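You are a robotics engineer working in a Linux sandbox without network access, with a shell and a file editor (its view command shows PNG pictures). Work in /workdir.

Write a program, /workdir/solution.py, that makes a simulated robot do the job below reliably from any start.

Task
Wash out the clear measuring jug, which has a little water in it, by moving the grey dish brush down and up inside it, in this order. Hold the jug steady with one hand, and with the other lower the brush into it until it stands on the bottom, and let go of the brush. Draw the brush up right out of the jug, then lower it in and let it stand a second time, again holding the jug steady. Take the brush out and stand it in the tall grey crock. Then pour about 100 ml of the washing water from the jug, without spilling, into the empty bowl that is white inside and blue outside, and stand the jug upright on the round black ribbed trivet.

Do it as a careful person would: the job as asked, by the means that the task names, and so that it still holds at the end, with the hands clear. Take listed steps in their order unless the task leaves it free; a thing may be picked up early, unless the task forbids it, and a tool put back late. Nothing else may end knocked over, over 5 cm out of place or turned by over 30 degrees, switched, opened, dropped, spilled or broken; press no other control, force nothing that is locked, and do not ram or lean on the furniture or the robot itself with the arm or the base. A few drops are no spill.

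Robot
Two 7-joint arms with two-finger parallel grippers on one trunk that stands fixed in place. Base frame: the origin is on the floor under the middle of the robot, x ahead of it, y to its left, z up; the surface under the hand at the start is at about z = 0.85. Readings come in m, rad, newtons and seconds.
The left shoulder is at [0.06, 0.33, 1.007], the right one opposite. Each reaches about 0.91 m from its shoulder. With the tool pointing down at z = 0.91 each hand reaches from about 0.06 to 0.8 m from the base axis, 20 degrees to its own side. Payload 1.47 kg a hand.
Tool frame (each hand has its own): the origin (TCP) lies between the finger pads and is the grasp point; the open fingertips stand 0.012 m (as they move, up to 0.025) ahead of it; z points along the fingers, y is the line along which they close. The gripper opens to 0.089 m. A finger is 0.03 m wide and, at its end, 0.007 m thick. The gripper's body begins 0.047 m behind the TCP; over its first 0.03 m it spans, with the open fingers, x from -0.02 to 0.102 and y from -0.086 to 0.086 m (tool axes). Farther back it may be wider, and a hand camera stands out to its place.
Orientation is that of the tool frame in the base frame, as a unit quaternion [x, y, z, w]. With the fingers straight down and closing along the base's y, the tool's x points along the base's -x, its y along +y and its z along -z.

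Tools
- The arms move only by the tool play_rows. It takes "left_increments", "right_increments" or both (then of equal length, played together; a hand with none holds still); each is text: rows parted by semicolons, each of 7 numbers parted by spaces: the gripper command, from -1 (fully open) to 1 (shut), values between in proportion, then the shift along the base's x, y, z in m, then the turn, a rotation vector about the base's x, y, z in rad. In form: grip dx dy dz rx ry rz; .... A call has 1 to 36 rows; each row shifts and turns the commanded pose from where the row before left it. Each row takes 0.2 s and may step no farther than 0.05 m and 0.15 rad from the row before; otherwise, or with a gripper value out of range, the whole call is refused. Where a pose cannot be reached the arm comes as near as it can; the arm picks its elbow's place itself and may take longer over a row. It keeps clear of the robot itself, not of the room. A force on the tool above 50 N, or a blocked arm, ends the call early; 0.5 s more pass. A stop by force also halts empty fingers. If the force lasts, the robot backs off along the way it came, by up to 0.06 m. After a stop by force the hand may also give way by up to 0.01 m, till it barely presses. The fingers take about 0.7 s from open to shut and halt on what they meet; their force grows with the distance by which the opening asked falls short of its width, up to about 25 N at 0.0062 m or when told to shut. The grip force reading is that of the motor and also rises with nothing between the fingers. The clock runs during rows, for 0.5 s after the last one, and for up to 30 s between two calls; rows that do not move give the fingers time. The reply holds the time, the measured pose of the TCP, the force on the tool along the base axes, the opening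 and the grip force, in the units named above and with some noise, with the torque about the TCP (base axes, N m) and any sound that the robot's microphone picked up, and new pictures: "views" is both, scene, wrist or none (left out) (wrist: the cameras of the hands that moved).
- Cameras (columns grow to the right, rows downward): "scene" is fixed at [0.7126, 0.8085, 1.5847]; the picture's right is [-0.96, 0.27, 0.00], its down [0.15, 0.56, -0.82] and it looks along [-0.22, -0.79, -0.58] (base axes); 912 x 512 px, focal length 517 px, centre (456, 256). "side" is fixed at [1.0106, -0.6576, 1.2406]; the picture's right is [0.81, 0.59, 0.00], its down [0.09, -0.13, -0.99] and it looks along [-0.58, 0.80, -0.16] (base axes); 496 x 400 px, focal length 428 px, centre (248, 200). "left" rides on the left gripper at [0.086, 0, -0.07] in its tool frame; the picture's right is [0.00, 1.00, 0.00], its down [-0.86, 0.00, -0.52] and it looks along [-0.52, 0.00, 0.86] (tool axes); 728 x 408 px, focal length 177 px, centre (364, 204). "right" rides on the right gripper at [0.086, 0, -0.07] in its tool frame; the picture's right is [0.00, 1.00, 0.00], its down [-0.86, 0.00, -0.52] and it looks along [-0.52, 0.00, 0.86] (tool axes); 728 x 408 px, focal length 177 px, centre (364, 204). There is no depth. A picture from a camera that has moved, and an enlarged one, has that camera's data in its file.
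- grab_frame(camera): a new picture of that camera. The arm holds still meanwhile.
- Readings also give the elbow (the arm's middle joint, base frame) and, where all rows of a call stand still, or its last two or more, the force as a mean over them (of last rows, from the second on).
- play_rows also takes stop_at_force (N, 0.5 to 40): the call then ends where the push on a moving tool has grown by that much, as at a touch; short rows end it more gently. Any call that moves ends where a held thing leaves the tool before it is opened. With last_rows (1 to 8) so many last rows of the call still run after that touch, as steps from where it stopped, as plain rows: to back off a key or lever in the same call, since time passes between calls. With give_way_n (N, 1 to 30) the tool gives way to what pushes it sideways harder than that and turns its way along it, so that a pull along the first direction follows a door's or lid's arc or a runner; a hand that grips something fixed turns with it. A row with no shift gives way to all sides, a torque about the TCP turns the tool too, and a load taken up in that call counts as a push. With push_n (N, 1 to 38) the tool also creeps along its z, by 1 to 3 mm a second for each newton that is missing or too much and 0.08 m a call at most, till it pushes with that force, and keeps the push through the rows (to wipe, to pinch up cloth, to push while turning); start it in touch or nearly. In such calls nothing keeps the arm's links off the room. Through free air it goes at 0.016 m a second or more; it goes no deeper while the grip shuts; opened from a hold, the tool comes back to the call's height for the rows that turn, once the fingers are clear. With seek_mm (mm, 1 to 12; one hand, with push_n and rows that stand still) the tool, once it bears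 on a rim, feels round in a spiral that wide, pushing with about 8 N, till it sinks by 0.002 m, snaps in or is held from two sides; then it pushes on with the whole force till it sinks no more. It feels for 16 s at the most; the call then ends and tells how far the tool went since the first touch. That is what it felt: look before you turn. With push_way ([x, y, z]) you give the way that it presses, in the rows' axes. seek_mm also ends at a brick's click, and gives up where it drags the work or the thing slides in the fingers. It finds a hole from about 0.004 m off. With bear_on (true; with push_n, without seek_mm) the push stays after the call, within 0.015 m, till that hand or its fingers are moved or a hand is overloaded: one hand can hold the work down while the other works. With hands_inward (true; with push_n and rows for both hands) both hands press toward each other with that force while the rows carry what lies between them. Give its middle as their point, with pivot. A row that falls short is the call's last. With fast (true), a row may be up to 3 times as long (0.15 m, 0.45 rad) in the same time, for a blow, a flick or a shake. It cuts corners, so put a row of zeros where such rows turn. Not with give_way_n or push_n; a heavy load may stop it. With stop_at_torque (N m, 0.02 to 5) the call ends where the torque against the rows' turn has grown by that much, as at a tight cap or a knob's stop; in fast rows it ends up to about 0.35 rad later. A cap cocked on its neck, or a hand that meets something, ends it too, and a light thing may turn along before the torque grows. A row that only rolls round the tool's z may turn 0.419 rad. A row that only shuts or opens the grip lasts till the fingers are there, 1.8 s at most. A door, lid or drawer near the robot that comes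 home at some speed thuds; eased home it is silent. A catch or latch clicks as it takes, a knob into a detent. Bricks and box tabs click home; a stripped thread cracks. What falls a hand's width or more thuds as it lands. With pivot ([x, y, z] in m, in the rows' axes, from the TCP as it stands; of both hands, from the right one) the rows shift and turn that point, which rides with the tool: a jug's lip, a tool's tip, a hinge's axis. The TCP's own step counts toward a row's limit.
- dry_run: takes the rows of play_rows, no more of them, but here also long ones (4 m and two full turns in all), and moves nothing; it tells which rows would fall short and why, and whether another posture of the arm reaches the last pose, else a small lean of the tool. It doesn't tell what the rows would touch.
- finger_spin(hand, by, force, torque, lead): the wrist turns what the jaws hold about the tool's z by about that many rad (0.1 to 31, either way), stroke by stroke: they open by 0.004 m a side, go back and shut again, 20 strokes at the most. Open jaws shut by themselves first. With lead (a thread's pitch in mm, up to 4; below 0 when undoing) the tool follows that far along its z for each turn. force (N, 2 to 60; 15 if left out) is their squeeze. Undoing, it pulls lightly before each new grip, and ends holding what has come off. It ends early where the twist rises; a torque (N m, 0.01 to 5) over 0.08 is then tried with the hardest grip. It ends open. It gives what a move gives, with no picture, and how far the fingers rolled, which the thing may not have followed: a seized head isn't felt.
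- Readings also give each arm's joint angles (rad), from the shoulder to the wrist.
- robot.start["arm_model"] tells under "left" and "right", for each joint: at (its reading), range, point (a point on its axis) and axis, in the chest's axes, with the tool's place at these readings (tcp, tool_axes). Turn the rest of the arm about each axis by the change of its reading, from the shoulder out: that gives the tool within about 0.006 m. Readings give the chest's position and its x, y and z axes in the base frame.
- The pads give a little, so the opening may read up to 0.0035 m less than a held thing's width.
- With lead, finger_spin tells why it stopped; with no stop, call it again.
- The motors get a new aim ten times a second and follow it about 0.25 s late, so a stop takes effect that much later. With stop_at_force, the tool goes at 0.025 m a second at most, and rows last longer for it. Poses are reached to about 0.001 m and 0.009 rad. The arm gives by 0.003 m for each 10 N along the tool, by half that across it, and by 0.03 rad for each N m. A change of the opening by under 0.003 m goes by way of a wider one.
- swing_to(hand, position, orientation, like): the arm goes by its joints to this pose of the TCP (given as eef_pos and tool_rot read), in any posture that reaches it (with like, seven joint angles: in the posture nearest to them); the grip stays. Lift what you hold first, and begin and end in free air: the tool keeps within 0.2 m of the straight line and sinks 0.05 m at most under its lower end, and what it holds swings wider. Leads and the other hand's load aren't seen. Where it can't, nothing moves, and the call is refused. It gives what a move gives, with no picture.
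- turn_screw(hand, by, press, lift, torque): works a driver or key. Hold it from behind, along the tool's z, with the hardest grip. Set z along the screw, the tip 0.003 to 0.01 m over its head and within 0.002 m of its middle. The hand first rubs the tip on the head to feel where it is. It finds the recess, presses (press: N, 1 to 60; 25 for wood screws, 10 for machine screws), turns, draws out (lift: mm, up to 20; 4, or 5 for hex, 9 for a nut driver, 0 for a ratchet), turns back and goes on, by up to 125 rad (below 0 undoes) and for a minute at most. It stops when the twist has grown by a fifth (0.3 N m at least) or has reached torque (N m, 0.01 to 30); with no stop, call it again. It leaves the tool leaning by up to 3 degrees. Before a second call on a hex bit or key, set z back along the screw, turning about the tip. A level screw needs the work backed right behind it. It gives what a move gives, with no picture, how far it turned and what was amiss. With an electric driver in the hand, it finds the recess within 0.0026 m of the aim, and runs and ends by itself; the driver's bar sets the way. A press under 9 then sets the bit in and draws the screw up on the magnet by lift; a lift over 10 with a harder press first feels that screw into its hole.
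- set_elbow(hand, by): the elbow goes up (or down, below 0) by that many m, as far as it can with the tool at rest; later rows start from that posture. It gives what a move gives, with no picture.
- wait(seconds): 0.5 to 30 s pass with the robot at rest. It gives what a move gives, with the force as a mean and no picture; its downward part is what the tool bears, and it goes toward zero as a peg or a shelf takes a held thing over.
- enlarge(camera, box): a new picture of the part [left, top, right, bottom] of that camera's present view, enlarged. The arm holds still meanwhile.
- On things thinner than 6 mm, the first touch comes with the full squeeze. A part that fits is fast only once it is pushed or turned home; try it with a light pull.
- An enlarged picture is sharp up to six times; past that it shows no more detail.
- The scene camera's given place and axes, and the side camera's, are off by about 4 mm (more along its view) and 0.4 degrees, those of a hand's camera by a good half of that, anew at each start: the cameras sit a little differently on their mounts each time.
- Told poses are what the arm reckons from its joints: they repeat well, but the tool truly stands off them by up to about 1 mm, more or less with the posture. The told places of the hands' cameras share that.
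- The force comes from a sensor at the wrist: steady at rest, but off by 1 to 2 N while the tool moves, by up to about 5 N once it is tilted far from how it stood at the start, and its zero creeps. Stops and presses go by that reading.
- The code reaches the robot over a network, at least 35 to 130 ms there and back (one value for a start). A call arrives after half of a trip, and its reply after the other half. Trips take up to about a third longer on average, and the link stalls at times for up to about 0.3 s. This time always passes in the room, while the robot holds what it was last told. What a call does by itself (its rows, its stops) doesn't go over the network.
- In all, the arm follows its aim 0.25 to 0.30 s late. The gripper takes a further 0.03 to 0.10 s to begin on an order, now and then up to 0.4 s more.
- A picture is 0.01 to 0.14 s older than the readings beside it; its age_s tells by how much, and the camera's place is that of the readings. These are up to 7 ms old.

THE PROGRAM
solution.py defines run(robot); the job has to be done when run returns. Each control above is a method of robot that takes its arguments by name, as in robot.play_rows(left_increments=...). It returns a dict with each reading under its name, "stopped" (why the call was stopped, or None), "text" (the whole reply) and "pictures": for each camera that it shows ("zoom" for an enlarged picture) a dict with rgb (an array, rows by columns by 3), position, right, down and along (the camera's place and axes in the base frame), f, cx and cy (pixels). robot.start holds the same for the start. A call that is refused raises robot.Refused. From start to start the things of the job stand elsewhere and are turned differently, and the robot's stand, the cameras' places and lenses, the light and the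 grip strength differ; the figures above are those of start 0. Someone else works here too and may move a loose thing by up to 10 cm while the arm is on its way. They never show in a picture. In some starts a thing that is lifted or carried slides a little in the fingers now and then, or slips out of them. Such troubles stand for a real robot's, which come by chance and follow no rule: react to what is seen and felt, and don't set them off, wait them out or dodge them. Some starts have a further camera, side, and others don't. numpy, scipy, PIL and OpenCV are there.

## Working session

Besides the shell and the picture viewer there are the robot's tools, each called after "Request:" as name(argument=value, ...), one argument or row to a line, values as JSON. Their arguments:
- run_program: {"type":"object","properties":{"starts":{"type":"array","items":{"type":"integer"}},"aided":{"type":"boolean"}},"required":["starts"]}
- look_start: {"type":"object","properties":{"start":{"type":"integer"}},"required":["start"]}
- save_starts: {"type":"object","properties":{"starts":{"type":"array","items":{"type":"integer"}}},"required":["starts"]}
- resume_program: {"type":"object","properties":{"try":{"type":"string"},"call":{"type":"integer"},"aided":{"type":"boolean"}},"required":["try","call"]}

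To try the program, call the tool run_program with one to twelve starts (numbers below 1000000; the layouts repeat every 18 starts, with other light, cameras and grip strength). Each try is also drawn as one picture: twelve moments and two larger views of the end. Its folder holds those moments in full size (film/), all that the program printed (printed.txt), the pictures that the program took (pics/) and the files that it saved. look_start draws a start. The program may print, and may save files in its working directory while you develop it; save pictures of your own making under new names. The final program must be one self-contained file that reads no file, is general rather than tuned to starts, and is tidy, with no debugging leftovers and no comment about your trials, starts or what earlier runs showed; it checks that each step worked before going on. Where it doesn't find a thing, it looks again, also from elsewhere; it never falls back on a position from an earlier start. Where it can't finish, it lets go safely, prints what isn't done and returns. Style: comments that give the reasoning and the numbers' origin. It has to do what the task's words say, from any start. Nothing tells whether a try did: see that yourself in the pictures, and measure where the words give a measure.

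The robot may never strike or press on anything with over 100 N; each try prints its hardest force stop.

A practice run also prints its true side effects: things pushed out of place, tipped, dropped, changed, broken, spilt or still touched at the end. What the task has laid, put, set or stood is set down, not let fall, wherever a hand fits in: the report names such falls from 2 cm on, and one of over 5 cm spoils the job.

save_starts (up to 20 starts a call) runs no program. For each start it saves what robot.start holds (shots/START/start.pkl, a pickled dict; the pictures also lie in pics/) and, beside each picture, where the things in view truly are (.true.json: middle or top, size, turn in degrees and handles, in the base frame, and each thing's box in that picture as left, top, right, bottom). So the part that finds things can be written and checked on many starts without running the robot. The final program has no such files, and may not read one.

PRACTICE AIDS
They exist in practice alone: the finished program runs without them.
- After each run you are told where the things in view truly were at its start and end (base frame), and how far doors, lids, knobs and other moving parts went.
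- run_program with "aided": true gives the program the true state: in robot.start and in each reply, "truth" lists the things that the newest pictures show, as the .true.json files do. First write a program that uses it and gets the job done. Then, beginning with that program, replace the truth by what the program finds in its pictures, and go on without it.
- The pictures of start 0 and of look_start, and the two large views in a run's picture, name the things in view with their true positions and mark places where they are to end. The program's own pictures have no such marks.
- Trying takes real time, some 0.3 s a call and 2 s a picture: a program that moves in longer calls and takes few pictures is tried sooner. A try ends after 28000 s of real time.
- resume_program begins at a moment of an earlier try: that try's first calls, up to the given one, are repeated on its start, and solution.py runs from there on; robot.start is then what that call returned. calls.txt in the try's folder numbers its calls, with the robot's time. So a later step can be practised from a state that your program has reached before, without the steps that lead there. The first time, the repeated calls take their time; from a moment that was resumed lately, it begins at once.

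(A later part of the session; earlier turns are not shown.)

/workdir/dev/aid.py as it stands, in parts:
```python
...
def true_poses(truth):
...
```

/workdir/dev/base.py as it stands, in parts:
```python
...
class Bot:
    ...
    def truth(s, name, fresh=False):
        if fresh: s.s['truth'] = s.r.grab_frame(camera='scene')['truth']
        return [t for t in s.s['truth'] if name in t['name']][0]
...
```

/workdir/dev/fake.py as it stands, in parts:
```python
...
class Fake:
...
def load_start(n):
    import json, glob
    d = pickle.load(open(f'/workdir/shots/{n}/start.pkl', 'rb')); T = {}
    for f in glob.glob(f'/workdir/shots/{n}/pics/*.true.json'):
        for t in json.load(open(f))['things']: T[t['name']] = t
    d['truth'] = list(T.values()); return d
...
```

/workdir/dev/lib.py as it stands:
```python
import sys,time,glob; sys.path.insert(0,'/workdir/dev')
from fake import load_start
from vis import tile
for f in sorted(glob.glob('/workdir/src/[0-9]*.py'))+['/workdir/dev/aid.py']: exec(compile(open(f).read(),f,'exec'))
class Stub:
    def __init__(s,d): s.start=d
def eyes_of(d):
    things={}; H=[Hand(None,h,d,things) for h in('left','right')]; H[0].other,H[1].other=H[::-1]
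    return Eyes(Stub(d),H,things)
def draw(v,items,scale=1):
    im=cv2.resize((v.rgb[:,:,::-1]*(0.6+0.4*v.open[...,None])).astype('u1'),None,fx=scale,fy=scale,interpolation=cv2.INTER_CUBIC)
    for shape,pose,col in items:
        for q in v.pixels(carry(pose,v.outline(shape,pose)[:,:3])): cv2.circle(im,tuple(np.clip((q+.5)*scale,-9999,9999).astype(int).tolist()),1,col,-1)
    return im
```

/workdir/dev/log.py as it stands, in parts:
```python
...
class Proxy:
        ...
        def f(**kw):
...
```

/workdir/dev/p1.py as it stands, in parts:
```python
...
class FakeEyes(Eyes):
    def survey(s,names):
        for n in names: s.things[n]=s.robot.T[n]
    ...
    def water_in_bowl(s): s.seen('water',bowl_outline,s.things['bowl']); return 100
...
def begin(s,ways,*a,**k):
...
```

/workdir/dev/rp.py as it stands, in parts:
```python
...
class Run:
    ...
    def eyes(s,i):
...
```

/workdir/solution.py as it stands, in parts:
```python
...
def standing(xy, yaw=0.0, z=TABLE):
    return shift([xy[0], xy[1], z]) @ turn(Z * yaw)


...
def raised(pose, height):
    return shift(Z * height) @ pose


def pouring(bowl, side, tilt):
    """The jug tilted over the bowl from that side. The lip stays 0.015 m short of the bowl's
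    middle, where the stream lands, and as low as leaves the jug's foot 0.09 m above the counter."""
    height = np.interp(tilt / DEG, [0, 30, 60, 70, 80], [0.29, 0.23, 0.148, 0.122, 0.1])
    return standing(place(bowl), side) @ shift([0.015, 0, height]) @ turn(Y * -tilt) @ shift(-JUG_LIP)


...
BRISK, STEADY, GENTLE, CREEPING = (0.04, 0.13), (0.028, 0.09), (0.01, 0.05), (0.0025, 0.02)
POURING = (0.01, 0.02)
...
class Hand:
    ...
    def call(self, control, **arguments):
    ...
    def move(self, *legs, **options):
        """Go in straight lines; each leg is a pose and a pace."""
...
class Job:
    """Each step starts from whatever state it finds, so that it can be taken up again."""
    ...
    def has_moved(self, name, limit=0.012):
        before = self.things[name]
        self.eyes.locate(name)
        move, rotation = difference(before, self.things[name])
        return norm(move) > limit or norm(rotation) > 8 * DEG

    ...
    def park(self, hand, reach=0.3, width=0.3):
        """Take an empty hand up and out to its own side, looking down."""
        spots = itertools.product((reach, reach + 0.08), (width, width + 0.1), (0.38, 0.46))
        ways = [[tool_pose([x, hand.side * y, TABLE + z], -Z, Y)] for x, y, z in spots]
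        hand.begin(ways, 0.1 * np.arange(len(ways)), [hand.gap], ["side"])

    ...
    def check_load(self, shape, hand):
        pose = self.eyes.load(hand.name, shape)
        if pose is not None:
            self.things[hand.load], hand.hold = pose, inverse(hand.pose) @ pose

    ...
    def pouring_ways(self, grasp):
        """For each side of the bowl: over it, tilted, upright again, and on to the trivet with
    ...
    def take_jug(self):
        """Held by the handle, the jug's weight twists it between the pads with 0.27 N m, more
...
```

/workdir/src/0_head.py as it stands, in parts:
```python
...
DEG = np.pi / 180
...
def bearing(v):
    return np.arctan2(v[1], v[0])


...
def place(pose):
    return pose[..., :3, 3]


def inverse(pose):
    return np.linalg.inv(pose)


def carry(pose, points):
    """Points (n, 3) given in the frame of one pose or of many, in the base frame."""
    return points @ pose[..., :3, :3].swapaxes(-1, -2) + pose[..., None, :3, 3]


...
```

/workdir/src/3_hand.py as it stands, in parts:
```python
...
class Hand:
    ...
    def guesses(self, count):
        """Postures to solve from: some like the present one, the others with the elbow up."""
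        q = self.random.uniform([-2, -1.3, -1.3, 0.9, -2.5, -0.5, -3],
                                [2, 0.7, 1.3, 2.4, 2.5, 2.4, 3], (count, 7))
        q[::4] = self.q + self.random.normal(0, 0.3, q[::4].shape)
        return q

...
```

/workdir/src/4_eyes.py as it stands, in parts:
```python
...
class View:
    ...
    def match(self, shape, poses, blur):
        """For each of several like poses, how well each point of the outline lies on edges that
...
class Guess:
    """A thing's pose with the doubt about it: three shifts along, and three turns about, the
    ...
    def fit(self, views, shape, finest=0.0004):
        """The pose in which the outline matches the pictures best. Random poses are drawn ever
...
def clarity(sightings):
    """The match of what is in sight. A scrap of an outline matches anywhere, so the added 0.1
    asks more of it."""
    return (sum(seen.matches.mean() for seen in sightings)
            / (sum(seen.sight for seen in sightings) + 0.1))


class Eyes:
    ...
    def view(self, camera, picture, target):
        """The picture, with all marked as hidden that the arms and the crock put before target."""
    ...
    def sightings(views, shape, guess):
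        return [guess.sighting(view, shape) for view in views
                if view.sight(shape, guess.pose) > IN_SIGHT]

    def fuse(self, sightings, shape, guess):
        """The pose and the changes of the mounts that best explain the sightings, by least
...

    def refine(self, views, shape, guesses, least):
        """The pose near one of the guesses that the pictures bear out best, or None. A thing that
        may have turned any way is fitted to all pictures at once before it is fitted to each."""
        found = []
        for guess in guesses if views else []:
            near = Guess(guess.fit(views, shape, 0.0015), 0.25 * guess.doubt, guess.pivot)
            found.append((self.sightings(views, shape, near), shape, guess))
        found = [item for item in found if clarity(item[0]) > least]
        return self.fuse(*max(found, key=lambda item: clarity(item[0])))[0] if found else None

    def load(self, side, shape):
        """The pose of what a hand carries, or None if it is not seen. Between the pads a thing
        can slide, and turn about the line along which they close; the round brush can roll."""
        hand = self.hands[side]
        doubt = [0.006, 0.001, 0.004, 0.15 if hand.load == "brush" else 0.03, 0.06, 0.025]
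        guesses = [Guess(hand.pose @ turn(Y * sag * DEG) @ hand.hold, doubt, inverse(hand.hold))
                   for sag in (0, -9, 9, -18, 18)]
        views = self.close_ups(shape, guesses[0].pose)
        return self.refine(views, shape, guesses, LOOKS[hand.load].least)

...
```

View /workdir/runs/009_start16/film.png

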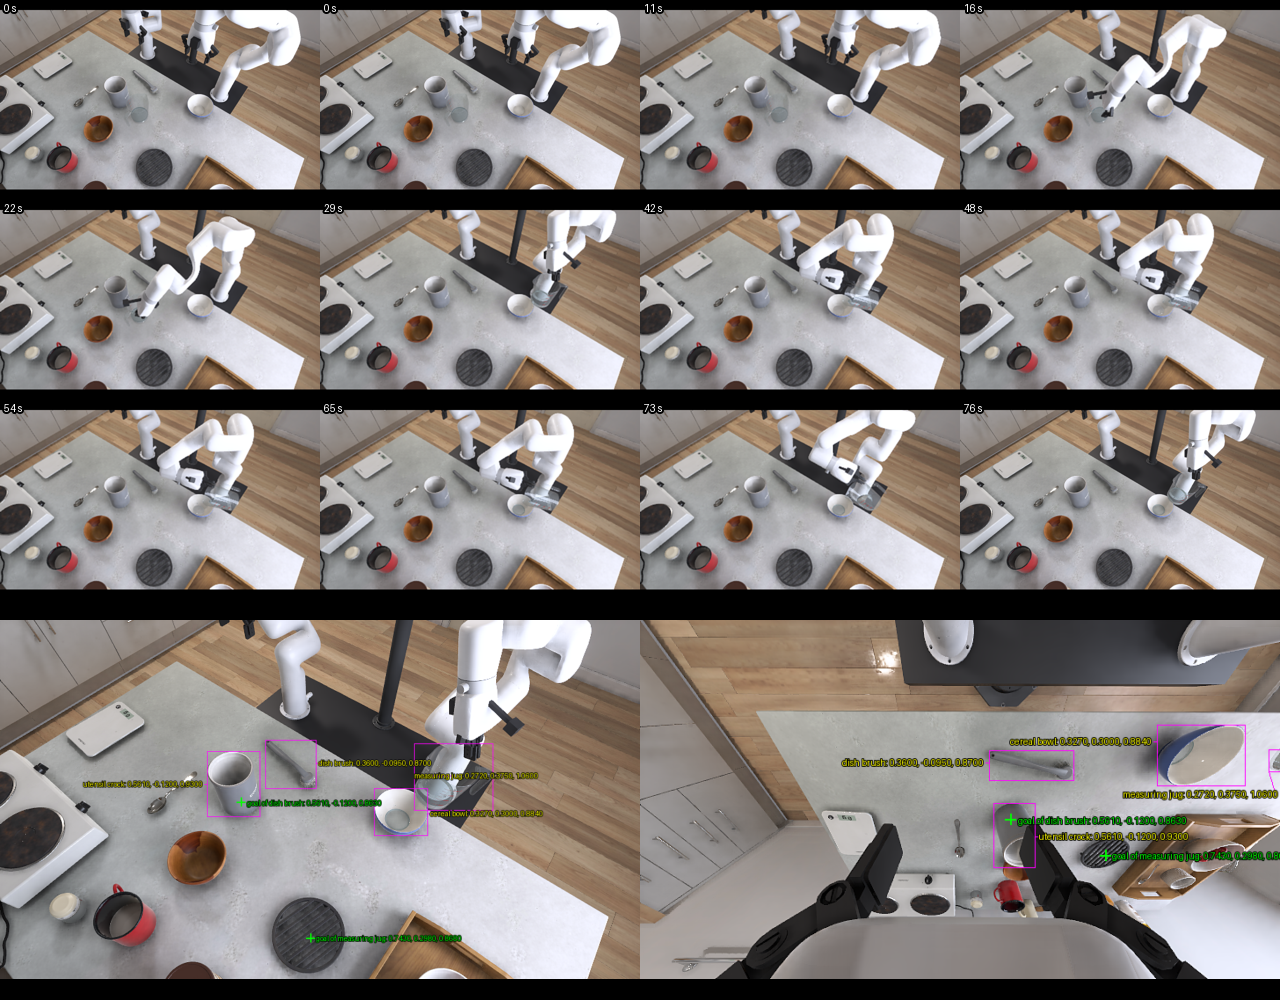

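```bash
cd /workdir; cat runs/009_start16/log.txt; cd dev; export OMP_NUM_THREADS=1; python3 rp.py 009_start16; ls ../runs/009_start16/film
```

```text
   look 0 survey [['crock', 'bowl', 'trivet', 'jug', 'brush']] ['scene', 'left', 'right'] 9.1s None
   swing [1.0, -0.27, -0.32, 1.62, -0.09, 1.78, -2.47] [1.47, -0.87, -0.5, 1.75, -0.45, 2.15, -2.27]
   off [-0.03, 0.01, 0.01, 0.01, 0.01, -0.01, -0.02]
10.8 swing_to park>travel gaps 0.0888 0.0888 F [0.0, -0.1, 0.4] [0.0, 0.1, -0.2]  
   look 1 locate ['jug'] ['scene', 'left', 'right'] 1.1s None
   swing [1.44, -0.6, -0.55, 1.65, -0.32, 2.0, -2.31] [1.06, 0.05, -0.78, 1.87, 0.37, 0.9, -0.64]
   off [-0.02, 0.0, 0.02, -0.0, 0.0, 0.01, 0.0]
15.7 swing_to take_jug>close_in_on_jug>travel gaps 0.0888 0.0888 F [0.8, 0.4, 1.3] [-0.2, 0.1, 0.1]  
   look 2 locate ['jug'] ['scene', 'left', 'right'] 1.0s None
18.3 play_rows take_jug>close_in_on_jug>set_gap gaps 0.0397 0.0888 F [0.4, 0.4, 1.0] [-0.1, 0.3, 0.1]  
20.5 play_rows take_jug>close_in_on_jug>move gaps 0.0397 0.0888 F [0.6, -0.1, 1.1] [-0.3, -0.1, 0.0]  
21.9 play_rows take_jug>take>grip>set_gap gaps 0.0067 0.0888 F [0.3, 0.2, 0.9] [-0.3, 0.0, 0.1]  
23.5 play_rows take_jug>move gaps 0.0067 0.0888 F [0.9, 0.0, -2.1] [-0.2, 0.2, 0.0]  
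29.0 play_rows move gaps 0.0064 0.0888 F [-0.7, 0.3, -2.9] [-0.3, 0.1, -0.3]  
   look 3 locate ['bowl'] ['scene', 'left', 'right'] 0.4s None
   look 4 load ['left'] ['scene', 'left'] 2.3s pose
34.9 play_rows move gaps 0.0061 0.0888 F [-2.1, -2.1, -2.2] [0.0, -0.1, 0.1]  
37.4 wait  gaps 0.0061 0.0888 F [-2.0, -1.7, -2.4] [0.1, 0.0, 0.0]  
41.8 play_rows move gaps 0.0061 0.0888 F [-1.7, -2.3, -1.6] [0.1, -0.2, 0.0]  
43.9 wait  gaps 0.0061 0.0888 F [-2.1, -2.5, -1.0] [-0.3, -0.1, 0.2]  
   look 5 water_in_bowl [] ['scene'] 0.1s None
47.6 wait  gaps 0.0061 0.0888 F [-1.9, -2.4, -1.5] [-0.3, 0.3, -0.1]  
   look 6 water_in_bowl [] ['scene'] 0.1s None
54.4 wait  gaps 0.0061 0.0888 F [-1.4, -2.6, -1.5] [-0.2, 0.0, 0.1]  
   look 7 water_in_bowl [] ['scene'] 0.1s None
65.1 wait  gaps 0.0061 0.0888 F [-1.9, -2.6, -1.3] [0.0, 0.0, 0.0]  
   look 8 water_in_bowl [] ['scene'] 0.1s 20.855323440910055
67.0 play_rows move gaps 0.0061 0.0888 F [-1.9, -2.0, -2.5] [0.1, 0.2, 0.0]  
   look 9 water_in_bowl [] ['scene', 'left', 'right'] 0.3s 20.698466922399692
68.9 wait  gaps 0.0061 0.0888 F [-1.7, -2.2, -2.3] [0.0, 0.1, 0.0]  
   look 10 water_in_bowl [] ['scene', 'left', 'right'] 0.3s 20.766707389208484
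73.0 wait  gaps 0.0061 0.0888 F [-1.6, -2.0, -2.3] [-0.3, 0.1, -0.1]  
   look 11 water_in_bowl [] ['scene', 'left', 'right'] 0.3s 20.734681537500254
76.5 play_rows move gaps 0.0061 0.0888 F [-0.1, -0.8, -3.1] [-0.1, 0.0, 0.0]  
0 survey jug 8.4s 0.42 x3 2/3 None [-3 -1  0] yaw 2/2 tilt 0.0/0 | before 
1 locate jug 0.9s 0.47 x2 3/3  [-1  0  0] yaw 1/2 tilt 0.0/0 
2 locate jug 0.9s 0.43 x1 3/3  [-2  1  0] yaw 2/2 tilt 0.0/0 
3 locate bowl 0.2s 0.78 x2 3/3  [ 0 -2  0] 
4 load jug 2.4s 0.42 x2 2/2  [-1 -2 -1] yaw 122/123 tilt 1.6/2 | before [-1 -3  5] yaw 120/123 tilt 0.4/2
5 water_ bowl 0.1s 0.0028023331253616756 None [ 0 -2  0] 
6 water_ bowl 0.1s 0.00300418771343466 None [ 0 -2  0] 
7 water_ bowl 0.1s 0.004911702351692418 None [ 0 -2  0] 
8 water_ bowl 0.1s 0.03295716485859434 20.855323440910055 [ 0 -2  0] 
9 water_ bowl 0.2s 0.044939555044228065 20.698466922399692 [ 0 -2  0] 
10 water_ bowl 0.2s 0.042458835806550285 20.766707389208484 [ 0 -2  0] 
11 water_ bowl 0.2s 0.04331230142022256 20.734681537500254 [ 0 -2  0] 
00_0s.png
01_0s.png
02_11s.png
03_16s.png
04_22s.png
05_29s.png
06_42s.png
07_48s.png
08_54s.png
09_65s.png
10_73s.png
11_76s.png
```

```bash
cd /workdir/dev; export OMP_NUM_THREADS=1; RAW=1 R=0.14 python3 rp.py 009_start16 4 5 7 8 9 >/dev/null; python3 - <<'E'
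from lib import *
D=pickle.load(open('/workdir/runs/009_start16/rec.pkl','rb'))
np.set_printoptions(precision=3,suppress=True)
for i in (3,4,5,8,9):
    r=D['rec'][i]
    print(i,[ {k:v for k,v in t.items() if k not in('name','box','size')} for t in r['truth'] if 'jug' in t['name']])
    p=r['things']['jug']; print('  model centre',carry(p,np.array([[.0145,0,.0725]]))[0],'yaw',bearing(p[:3,0])/DEG,'tilt',np.arccos(p[2,2])/DEG,'z',p[:3,2],'x',p[:3,0])
print(inverse(r['loads']['left'][1]))
E
```

```text
3 [{'centre': [0.278, 0.389, 1.064], 'yaw': 123.0, 'tilt': 1, 'foot_top_z': [0.99, 1.139], 'handles': [[0.235, 0.457, 1.072]]}]
  model centre [0.277 0.387 1.069] yaw 119.9691253821359 tilt 0.381964079513208 z [0.006 0.003 1.   ] x [-0.5    0.866 -0.   ]
4 [{'centre': [0.278, 0.39, 1.064], 'yaw': 123.0, 'tilt': 2, 'foot_top_z': [0.989, 1.138], 'handles': [[0.235, 0.458, 1.071]]}]
  model centre [0.277 0.387 1.069] yaw 119.9691253821359 tilt 0.381964079513208 z [0.006 0.003 1.   ] x [-0.5    0.866 -0.   ]
5 [{'centre': [0.274, 0.384, 1.014], 'yaw': 128.0, 'tilt': 71, 'foot_top_z': [0.906, 1.121], 'handles': [[0.262, 0.399, 1.092]]}]
  model centre [0.274 0.383 1.024] yaw 123.7459761253253 tilt 81.19237288003417 z [ 0.522 -0.839  0.153] x [-0.085  0.127  0.988]
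8 [{'centre': [0.274, 0.384, 1.014], 'yaw': 128.0, 'tilt': 71, 'foot_top_z': [0.906, 1.121], 'handles': [[0.262, 0.399, 1.092]]}]
  model centre [0.274 0.383 1.024] yaw 123.80846515372399 tilt 81.32826146669537 z [ 0.521 -0.84   0.151] x [-0.084  0.125  0.989]
9 [{'centre': [0.264, 0.399, 1.026], 'yaw': 125.0, 'tilt': 50, 'foot_top_z': [0.912, 1.14], 'handles': [[0.238, 0.437, 1.092]]}]
  model centre [0.263 0.401 1.036] yaw 121.5353166107394 tilt 60.025837721579954 z [ 0.462 -0.733  0.5  ] x [-0.261  0.426  0.866]
[[ 0.647 -0.727  0.229  0.041]
 [-0.654 -0.684 -0.323  0.041]
 [ 0.392  0.059 -0.918  0.149]
 [ 0.     0.     0.     1.   ]]
```

View /workdir/view/z.png

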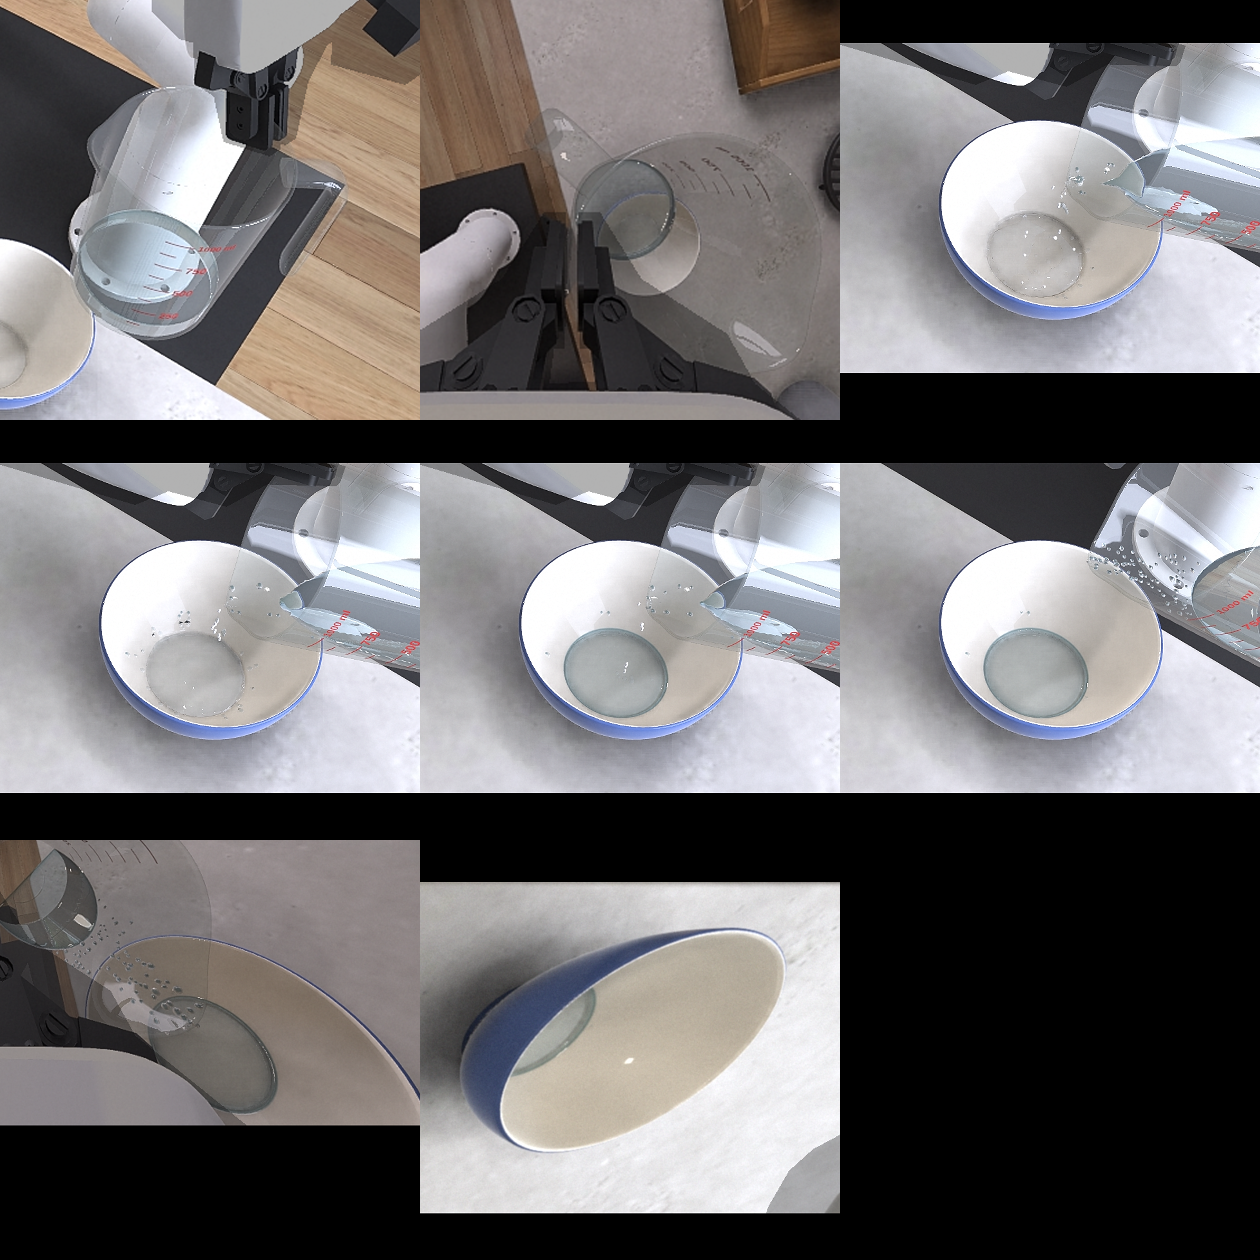

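View /workdir/runs/009_start16/film/08_54s.png

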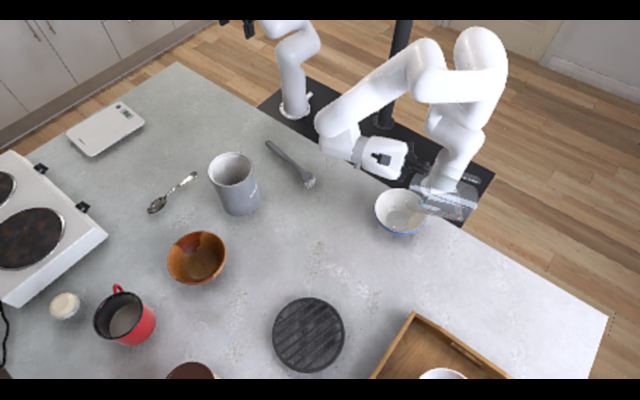

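```bash
cd /workdir; export OMP_NUM_THREADS=1
cat > dev/e5.py <<'E'


def run(robot):
    job = Job(robot); job.survey(); hand = job.jug_hand
    A = abs(robot.start['left_eef_pos'][0] - 0.3167) < 1e-4
    job.park(job.brush_hand); job.take_jug()
    def weigh(tag):
        print(tag, 't', hand.readings['clock'], 'F', hand.readings.get(hand.name + '_mean force'), hand.readings.get('heard') or '', end=' ')
    if A:
        ways = job.pouring_ways(inverse(hand.hold))
        hand.begin(ways, [0] * len(ways), [hand.gap] * 10, ["bowl", "trivet", "counter"])
        job.has_moved('bowl'); job.check_load(jug_outline, hand)
        side = bearing(job.things["jug"][:3, 0])
        tilted = lambda a: pouring(job.things["bowl"], side, a * DEG) @ inverse(hand.hold)
        hand.move((tilted(30), STEADY), (tilted(60), STEADY))
        hand.call('wait', seconds=2); weigh('before'); print()
        for a in (76, 80):
            hand.move((tilted(a), POURING))
            hand.call('wait', seconds=2.5); weigh(a); print('%.1f' % (job.eyes.water_in_bowl() or -1), [t['tilt'] for t in robot.truth.values() if 'jug' in t['name']])
            hand.move((tilted(60), STEADY))
            print('%.1f' % (job.eyes.water_in_bowl() or -1))
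            for s in (0.5, 1, 3):
                hand.call('wait', seconds=s); weigh('60'); print('%.1f' % (job.eyes.water_in_bowl() or -1))
        hand.move((tilted(30), STEADY), (tilted(0), STEADY))
    ways = [[raised(pouring(standing(xy), side, t * DEG), 0.03) @ inverse(hand.hold) for t in (0, 30, 60, 80, 95)] for side in np.arange(0, 360, 20) * DEG for xy in ((.5, .15), (.52, .3), (.5, .42), (.58, .1))]
    way = hand.begin(ways, [0] * len(ways), [hand.gap] * 5, ["trivet", "counter"])
    hand.move(*((p, STEADY) for p in way[1:3]))
    hand.call('wait', seconds=2); weigh('dump'); print()
    hand.move(*((p, GENTLE) for p in way[3:]))
    hand.call('wait', seconds=5)
    hand.move((way[2], STEADY))
    hand.call('wait', seconds=2); weigh('empty'); print()
E
cat src/[0-9]*.py dev/e5.py dev/log.py > solution.py
cd dev; cat > /tmp/t.py <<'E'
import sys; sys.argv=['x','0','0']; sys.path.insert(0,'/workdir/dev')
exec(open('/workdir/dev/p1.py').read())
exec(open('/workdir/dev/e5.py').read(), vars(lib))
for n in (16,34):
    d=load_start(n); f=Fake(vars(lib),d); T=true_poses(d['truth']); f.T=T; f.closed=lambda h:.008; f.truth={}
    lib.run(f); print(f.t)
E
python3 /tmp/t.py | tail -4
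```

```text
60 t 51.5097706800138 F [0, 0, 0]  100.0
dump t 62.3097706800139 F [0, 0, 0]  
empty t 75.70977068001393 F [0, 0, 0]  
75.70977068001393
```

Request:
run_program(
  starts=[16,34],
  aided=true,
)

```text
start 16: the program ran to its end; ended at 47 s after 22 calls; force stops 0; side effects: measuring jug tipped; spilled 119 ml or g; measuring jug is still touched; something was spilt; picture: runs/010_start16/film.png
truly, at the start (base frame, m): measuring jug middle [0.585, 0.048, 0.922], turned 2.0 degrees; dish brush middle [0.36, -0.095, 0.87], turned 78.0 degrees; utensil crock middle [0.561, -0.12, 0.93], turned -148.0 degrees; cereal bowl middle [0.327, 0.3, 0.884], turned -128.0 degrees; trivet top [0.743, 0.298, 0.868], turned -16.0 degrees
truly, at the end (base frame, m): measuring jug middle [0.64, 0.204, 1.068], turned 61.0 degrees; dish brush middle [0.36, -0.095, 0.87], turned 78.0 degrees; utensil crock middle [0.561, -0.12, 0.93], turned -148.0 degrees; cereal bowl middle [0.327, 0.3, 0.884], turned -128.0 degrees; trivet top [0.743, 0.298, 0.868], turned -16.0 degrees; trivet middle [0.743, 0.298, 0.859], turned -16.0 degrees; wooden bowl middle [0.78, -0.05, 0.882], turned -90.0 degrees; cereal tin lid middle [0.995, 0.2, 0.989], turned -84.0 degrees
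dump t 33.1 F [-1.17, -0.65, -2.02]  
empty t 46.7 F [-1.12, -1.04, -0.74]  
real 159 s, cpu 13 s

start 34: the program ran to its end; ended at 99 s after 72 calls; force stops 0; side effects: measuring jug tipped; spilled 50 ml or g; measuring jug is still touched; something was spilt; picture: runs/010_start34/film.png
truly, at the start (base frame, m): measuring jug middle [0.585, 0.048, 0.922], turned 2.0 degrees; dish brush middle [0.36, -0.095, 0.87], turned 78.0 degrees; utensil crock middle [0.561, -0.12, 0.93], turned -148.0 degrees; cereal bowl middle [0.327, 0.3, 0.884], turned -128.0 degrees; trivet top [0.743, 0.298, 0.868], turned -16.0 degrees
truly, at the end (base frame, m): measuring jug middle [0.678, 0.18, 1.052], turned 45.0 degrees; dish brush middle [0.36, -0.095, 0.87], turned 78.0 degrees; utensil crock middle [0.561, -0.12, 0.93], turned -148.0 degrees; cereal bowl middle [0.327, 0.3, 0.884], turned -128.0 degrees; trivet top [0.743, 0.298, 0.868], turned -16.0 degrees; trivet middle [0.743, 0.298, 0.859], turned -16.0 degrees; wooden bowl middle [0.78, -0.05, 0.882], turned -90.0 degrees; cereal tin lid middle [0.995, 0.2, 0.989], turned -84.0 degrees; cereal tin middle [0.995, 0.2, 0.92], turned -84.0 degrees
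before t 38.9 F [-0.05, -0.63, -2.63]  
76 t 45.6 F [-0.34, -0.91, -1.85]  23.0 [74]
35.8
60 t 49.0 F [0.1, -0.85, -2.57]  35.6
60 t 51.0 F [0.16, -0.81, -2.46]  35.5
60 t 55.0 F [0.05, -0.82, -2.36]  35.5
80 t 62.7 F [-0.26, -1.24, -2.13]  76.7 [78]
80.5
60 t 66.2 F [0.02, -0.63, -2.45]  69.6
60 t 68.2 F [0.02, -0.76, -2.43]  69.2
60 t 72.2 F [0.04, -0.8, -2.34]  69.2
dump t 85.5 F [-0.11, -1.47, -2.36]  
empty t 99.0 F [-0.29, -1.29, -2.13]  
real 433 s, cpu 21 s
```

```bash
cd /workdir; export OMP_NUM_THREADS=1
python3 - <<'E'
import re
p='src/4_eyes.py'; s=open(p).read()
a=s.index('    def refine('); b=s.index('    def load(')
s=s[:a]+'''    def refine(self, views, shape, guesses, least):
        """The pose near one of the guesses that the pictures bear out best, or None. The first
        guess is the expected one: another has to match better by a tenth to take its place."""
        if not views:
            return None
        poses = [guess.fit(views, shape, 0.001) for guess in guesses]
        scores = [sum(view.match(shape, pose[None], 0.001).mean() for view in views)
                  for pose in poses]
        best = np.argmax(np.r_[1.1 * scores[0], scores[1:]])
        guess = guesses[best]
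        seen = self.sightings(views, shape, Guess(poses[best], 0.25 * guess.doubt, guess.pivot))
        return self.fuse(seen, shape, guess)[0] if clarity(seen) > least else None

'''+s[b:]
open(p,'w').write(s)
E
cd dev; (python3 rp.py 008_start3 | grep -v locate > /tmp/a3.txt 2>&1 &) ; python3 rp.py 008_start16 | grep -v locate > /tmp/a16.txt 2>&1; sleep 8; cat /tmp/a3.txt; echo; cat /tmp/a16.txt; R=0.14 python3 rp.py 008_start3 26 15
```

```text
0 survey jug 8.7s 0.33 x13 3/3 None [-3 -1  0] yaw 89/89 tilt 0.0/0 | before 
7 load brush 1.0s 0.52 x0 2/2  [0 0 2] yaw -22/-16 tilt 92.6/93 | before [0 1 0] yaw -14/-16 tilt 93.2/93
8 standi brush 2.2s 0.45 x1 3/3  [-1  1  1] yaw 165/165 tilt 58.8/59 | before [ 1 -2 -9] yaw 165/165 tilt 60.0/59
9 standi brush 2.2s 0.45 x2 3/3  [-1  1  0] yaw 166/165 tilt 58.9/59 | before [-3 -1 -9] yaw 167/165 tilt 59.5/59
10 load brush 1.1s 0.43 x2 2/2  [ 1  2 -2] yaw -45/-43 tilt 95.8/97 | before [  5   5 -12] yaw -32/-43 tilt 93.3/97
11 standi brush 2.0s 0.36 x0 2/2  [0 1 0] yaw 150/151 tilt 63.6/65 | before [ -4   0 -10] yaw 151/151 tilt 60.4/65
13 standi brush 2.1s 0.37 x2 2/2  [-1  2 -3] yaw 150/151 tilt 63.6/65 | before [ -1   4 -10] yaw 150/151 tilt 61.8/65
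15 load brush 1.1s 0.36 x1 2/2  [  4  -2 -11] yaw -139/-116 tilt 95.1/98 | before [12  0 -9] yaw -87/-116 tilt 93.1/98
17 standi brush 1.2s 0.40 x2 2/2  [  2   6 -12] yaw 96/100 tilt 64.6/69 | before [  9   6 -10] yaw 90/100 tilt 62.6/69
24 load jug 1.7s 0.43 x2 2/2  [-1 -4 -1] yaw 98/97 tilt 1.0/1 | before [ 0 -4  0] yaw 100/97 tilt 0.4/1
26 load jug 1.7s 0.30 x3 2/2  [ 0 -2  4] yaw 101/98 tilt 64.1/60 | before [-3 -7  4] yaw 98/98 tilt 59.7/60
27 water_ bowl 0.2s 0.04465324760242632 34.03150004548795 [0 0 0] 
28 water_ bowl 0.2s 0.04838073250669869 80.96829516184218 [0 0 0] 
29 water_ bowl 0.2s 0.049847062128894726 90.59464383261745 [0 0 0] 
30 water_ bowl 0.2s 0.044664591739052226 121.93272546202016 [0 0 0] 
31 load jug 1.7s 0.39 x4 2/2  [ 0 -2 -1] yaw 96/96 tilt 2.4/2 | before [-1  1 10] yaw 98/96 tilt 0.4/2

0 survey jug 10.0s 0.39 x16 3/3 None [-4 -1  0] yaw 1/2 tilt 0.0/0 | before 
5 load brush 1.1s 0.50 x1 2/2  [0 1 4] yaw -155/-153 tilt 83.9/84 | before [14  7  8] yaw 28/-153 tilt 93.5/84
6 standi brush 2.3s 0.50 x2 3/3  [1 0 3] yaw 177/177 tilt 62.1/62 | before [ 5  0 -2] yaw 176/177 tilt 65.6/62
7 standi brush 2.4s 0.49 x2 3/3  [0 0 3] yaw 177/177 tilt 62.0/62 | before [ 2 -4 -2] yaw 177/177 tilt 62.4/62
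8 load brush 1.1s 0.50 x1 1/2  [-2  0 -4] yaw 17/24 tilt 93.4/95 | before [ 2  1 -1] yaw 16/24 tilt 93.3/95
9 standi brush 2.3s 0.50 x5 3/3  [-1  1  2] yaw 153/153 tilt 68.9/69 | before [-5 -3 -2] yaw 161/153 tilt 65.6/69
11 standi brush 2.3s 0.48 x3 3/3  [-1  0  2] yaw 153/153 tilt 68.9/69 | before [ 0 -2  1] yaw 153/153 tilt 68.8/69
13 load brush 1.1s 0.49 x0 1/2  [-2  1 -3] yaw -1/-4 tilt 92.6/93 | before [ 3 -1 -1] yaw -14/-4 tilt 93.3/93
15 standi brush 0.6s 0.60 x1 1/1  [-14   9   2] yaw 173/165 tilt 81.8/63 | before [-4  1  5] yaw 166/165 tilt 62.9/63
19 load jug 1.7s 0.44 x3 2/2  [-1  0 -2] yaw 100/100 tilt 1.1/1 | before [-2 -2  3] yaw 100/100 tilt 0.2/1
21 load jug 1.7s 0.36 x6 2/2  [-1 -2  1] yaw 100/100 tilt 59.7/59 | before [-2 -3  1] yaw 100/100 tilt 59.9/59
22 water_ bowl 0.2s 0.03861694325457562 50.68399184130742 [0 0 0] 
23 water_ bowl 0.1s 0.038433955149217075 85.67836152179163 [0 0 0] 
24 water_ bowl 0.1s 0.047195930480957014 96.91217930884183 [0 0 0] 
25 load jug 1.6s 0.34 x3 2/2  [-2 -1 -2] yaw 100/100 tilt 0.6/1 | before [-4 -1  1] yaw 100/100 tilt 0.3/1
26 load jug 1.8s 0.30 x3 2/2  [ 0 -2  4] yaw 101/98 tilt 64.1/60 | before [-3 -7  4] yaw 98/98 tilt 59.7/60
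15 load brush 1.0s 0.36 x1 2/2  [  4  -2 -11] yaw -139/-116 tilt 95.1/98 | before [12  0 -9] yaw -87/-116 tilt 93.1/98
```

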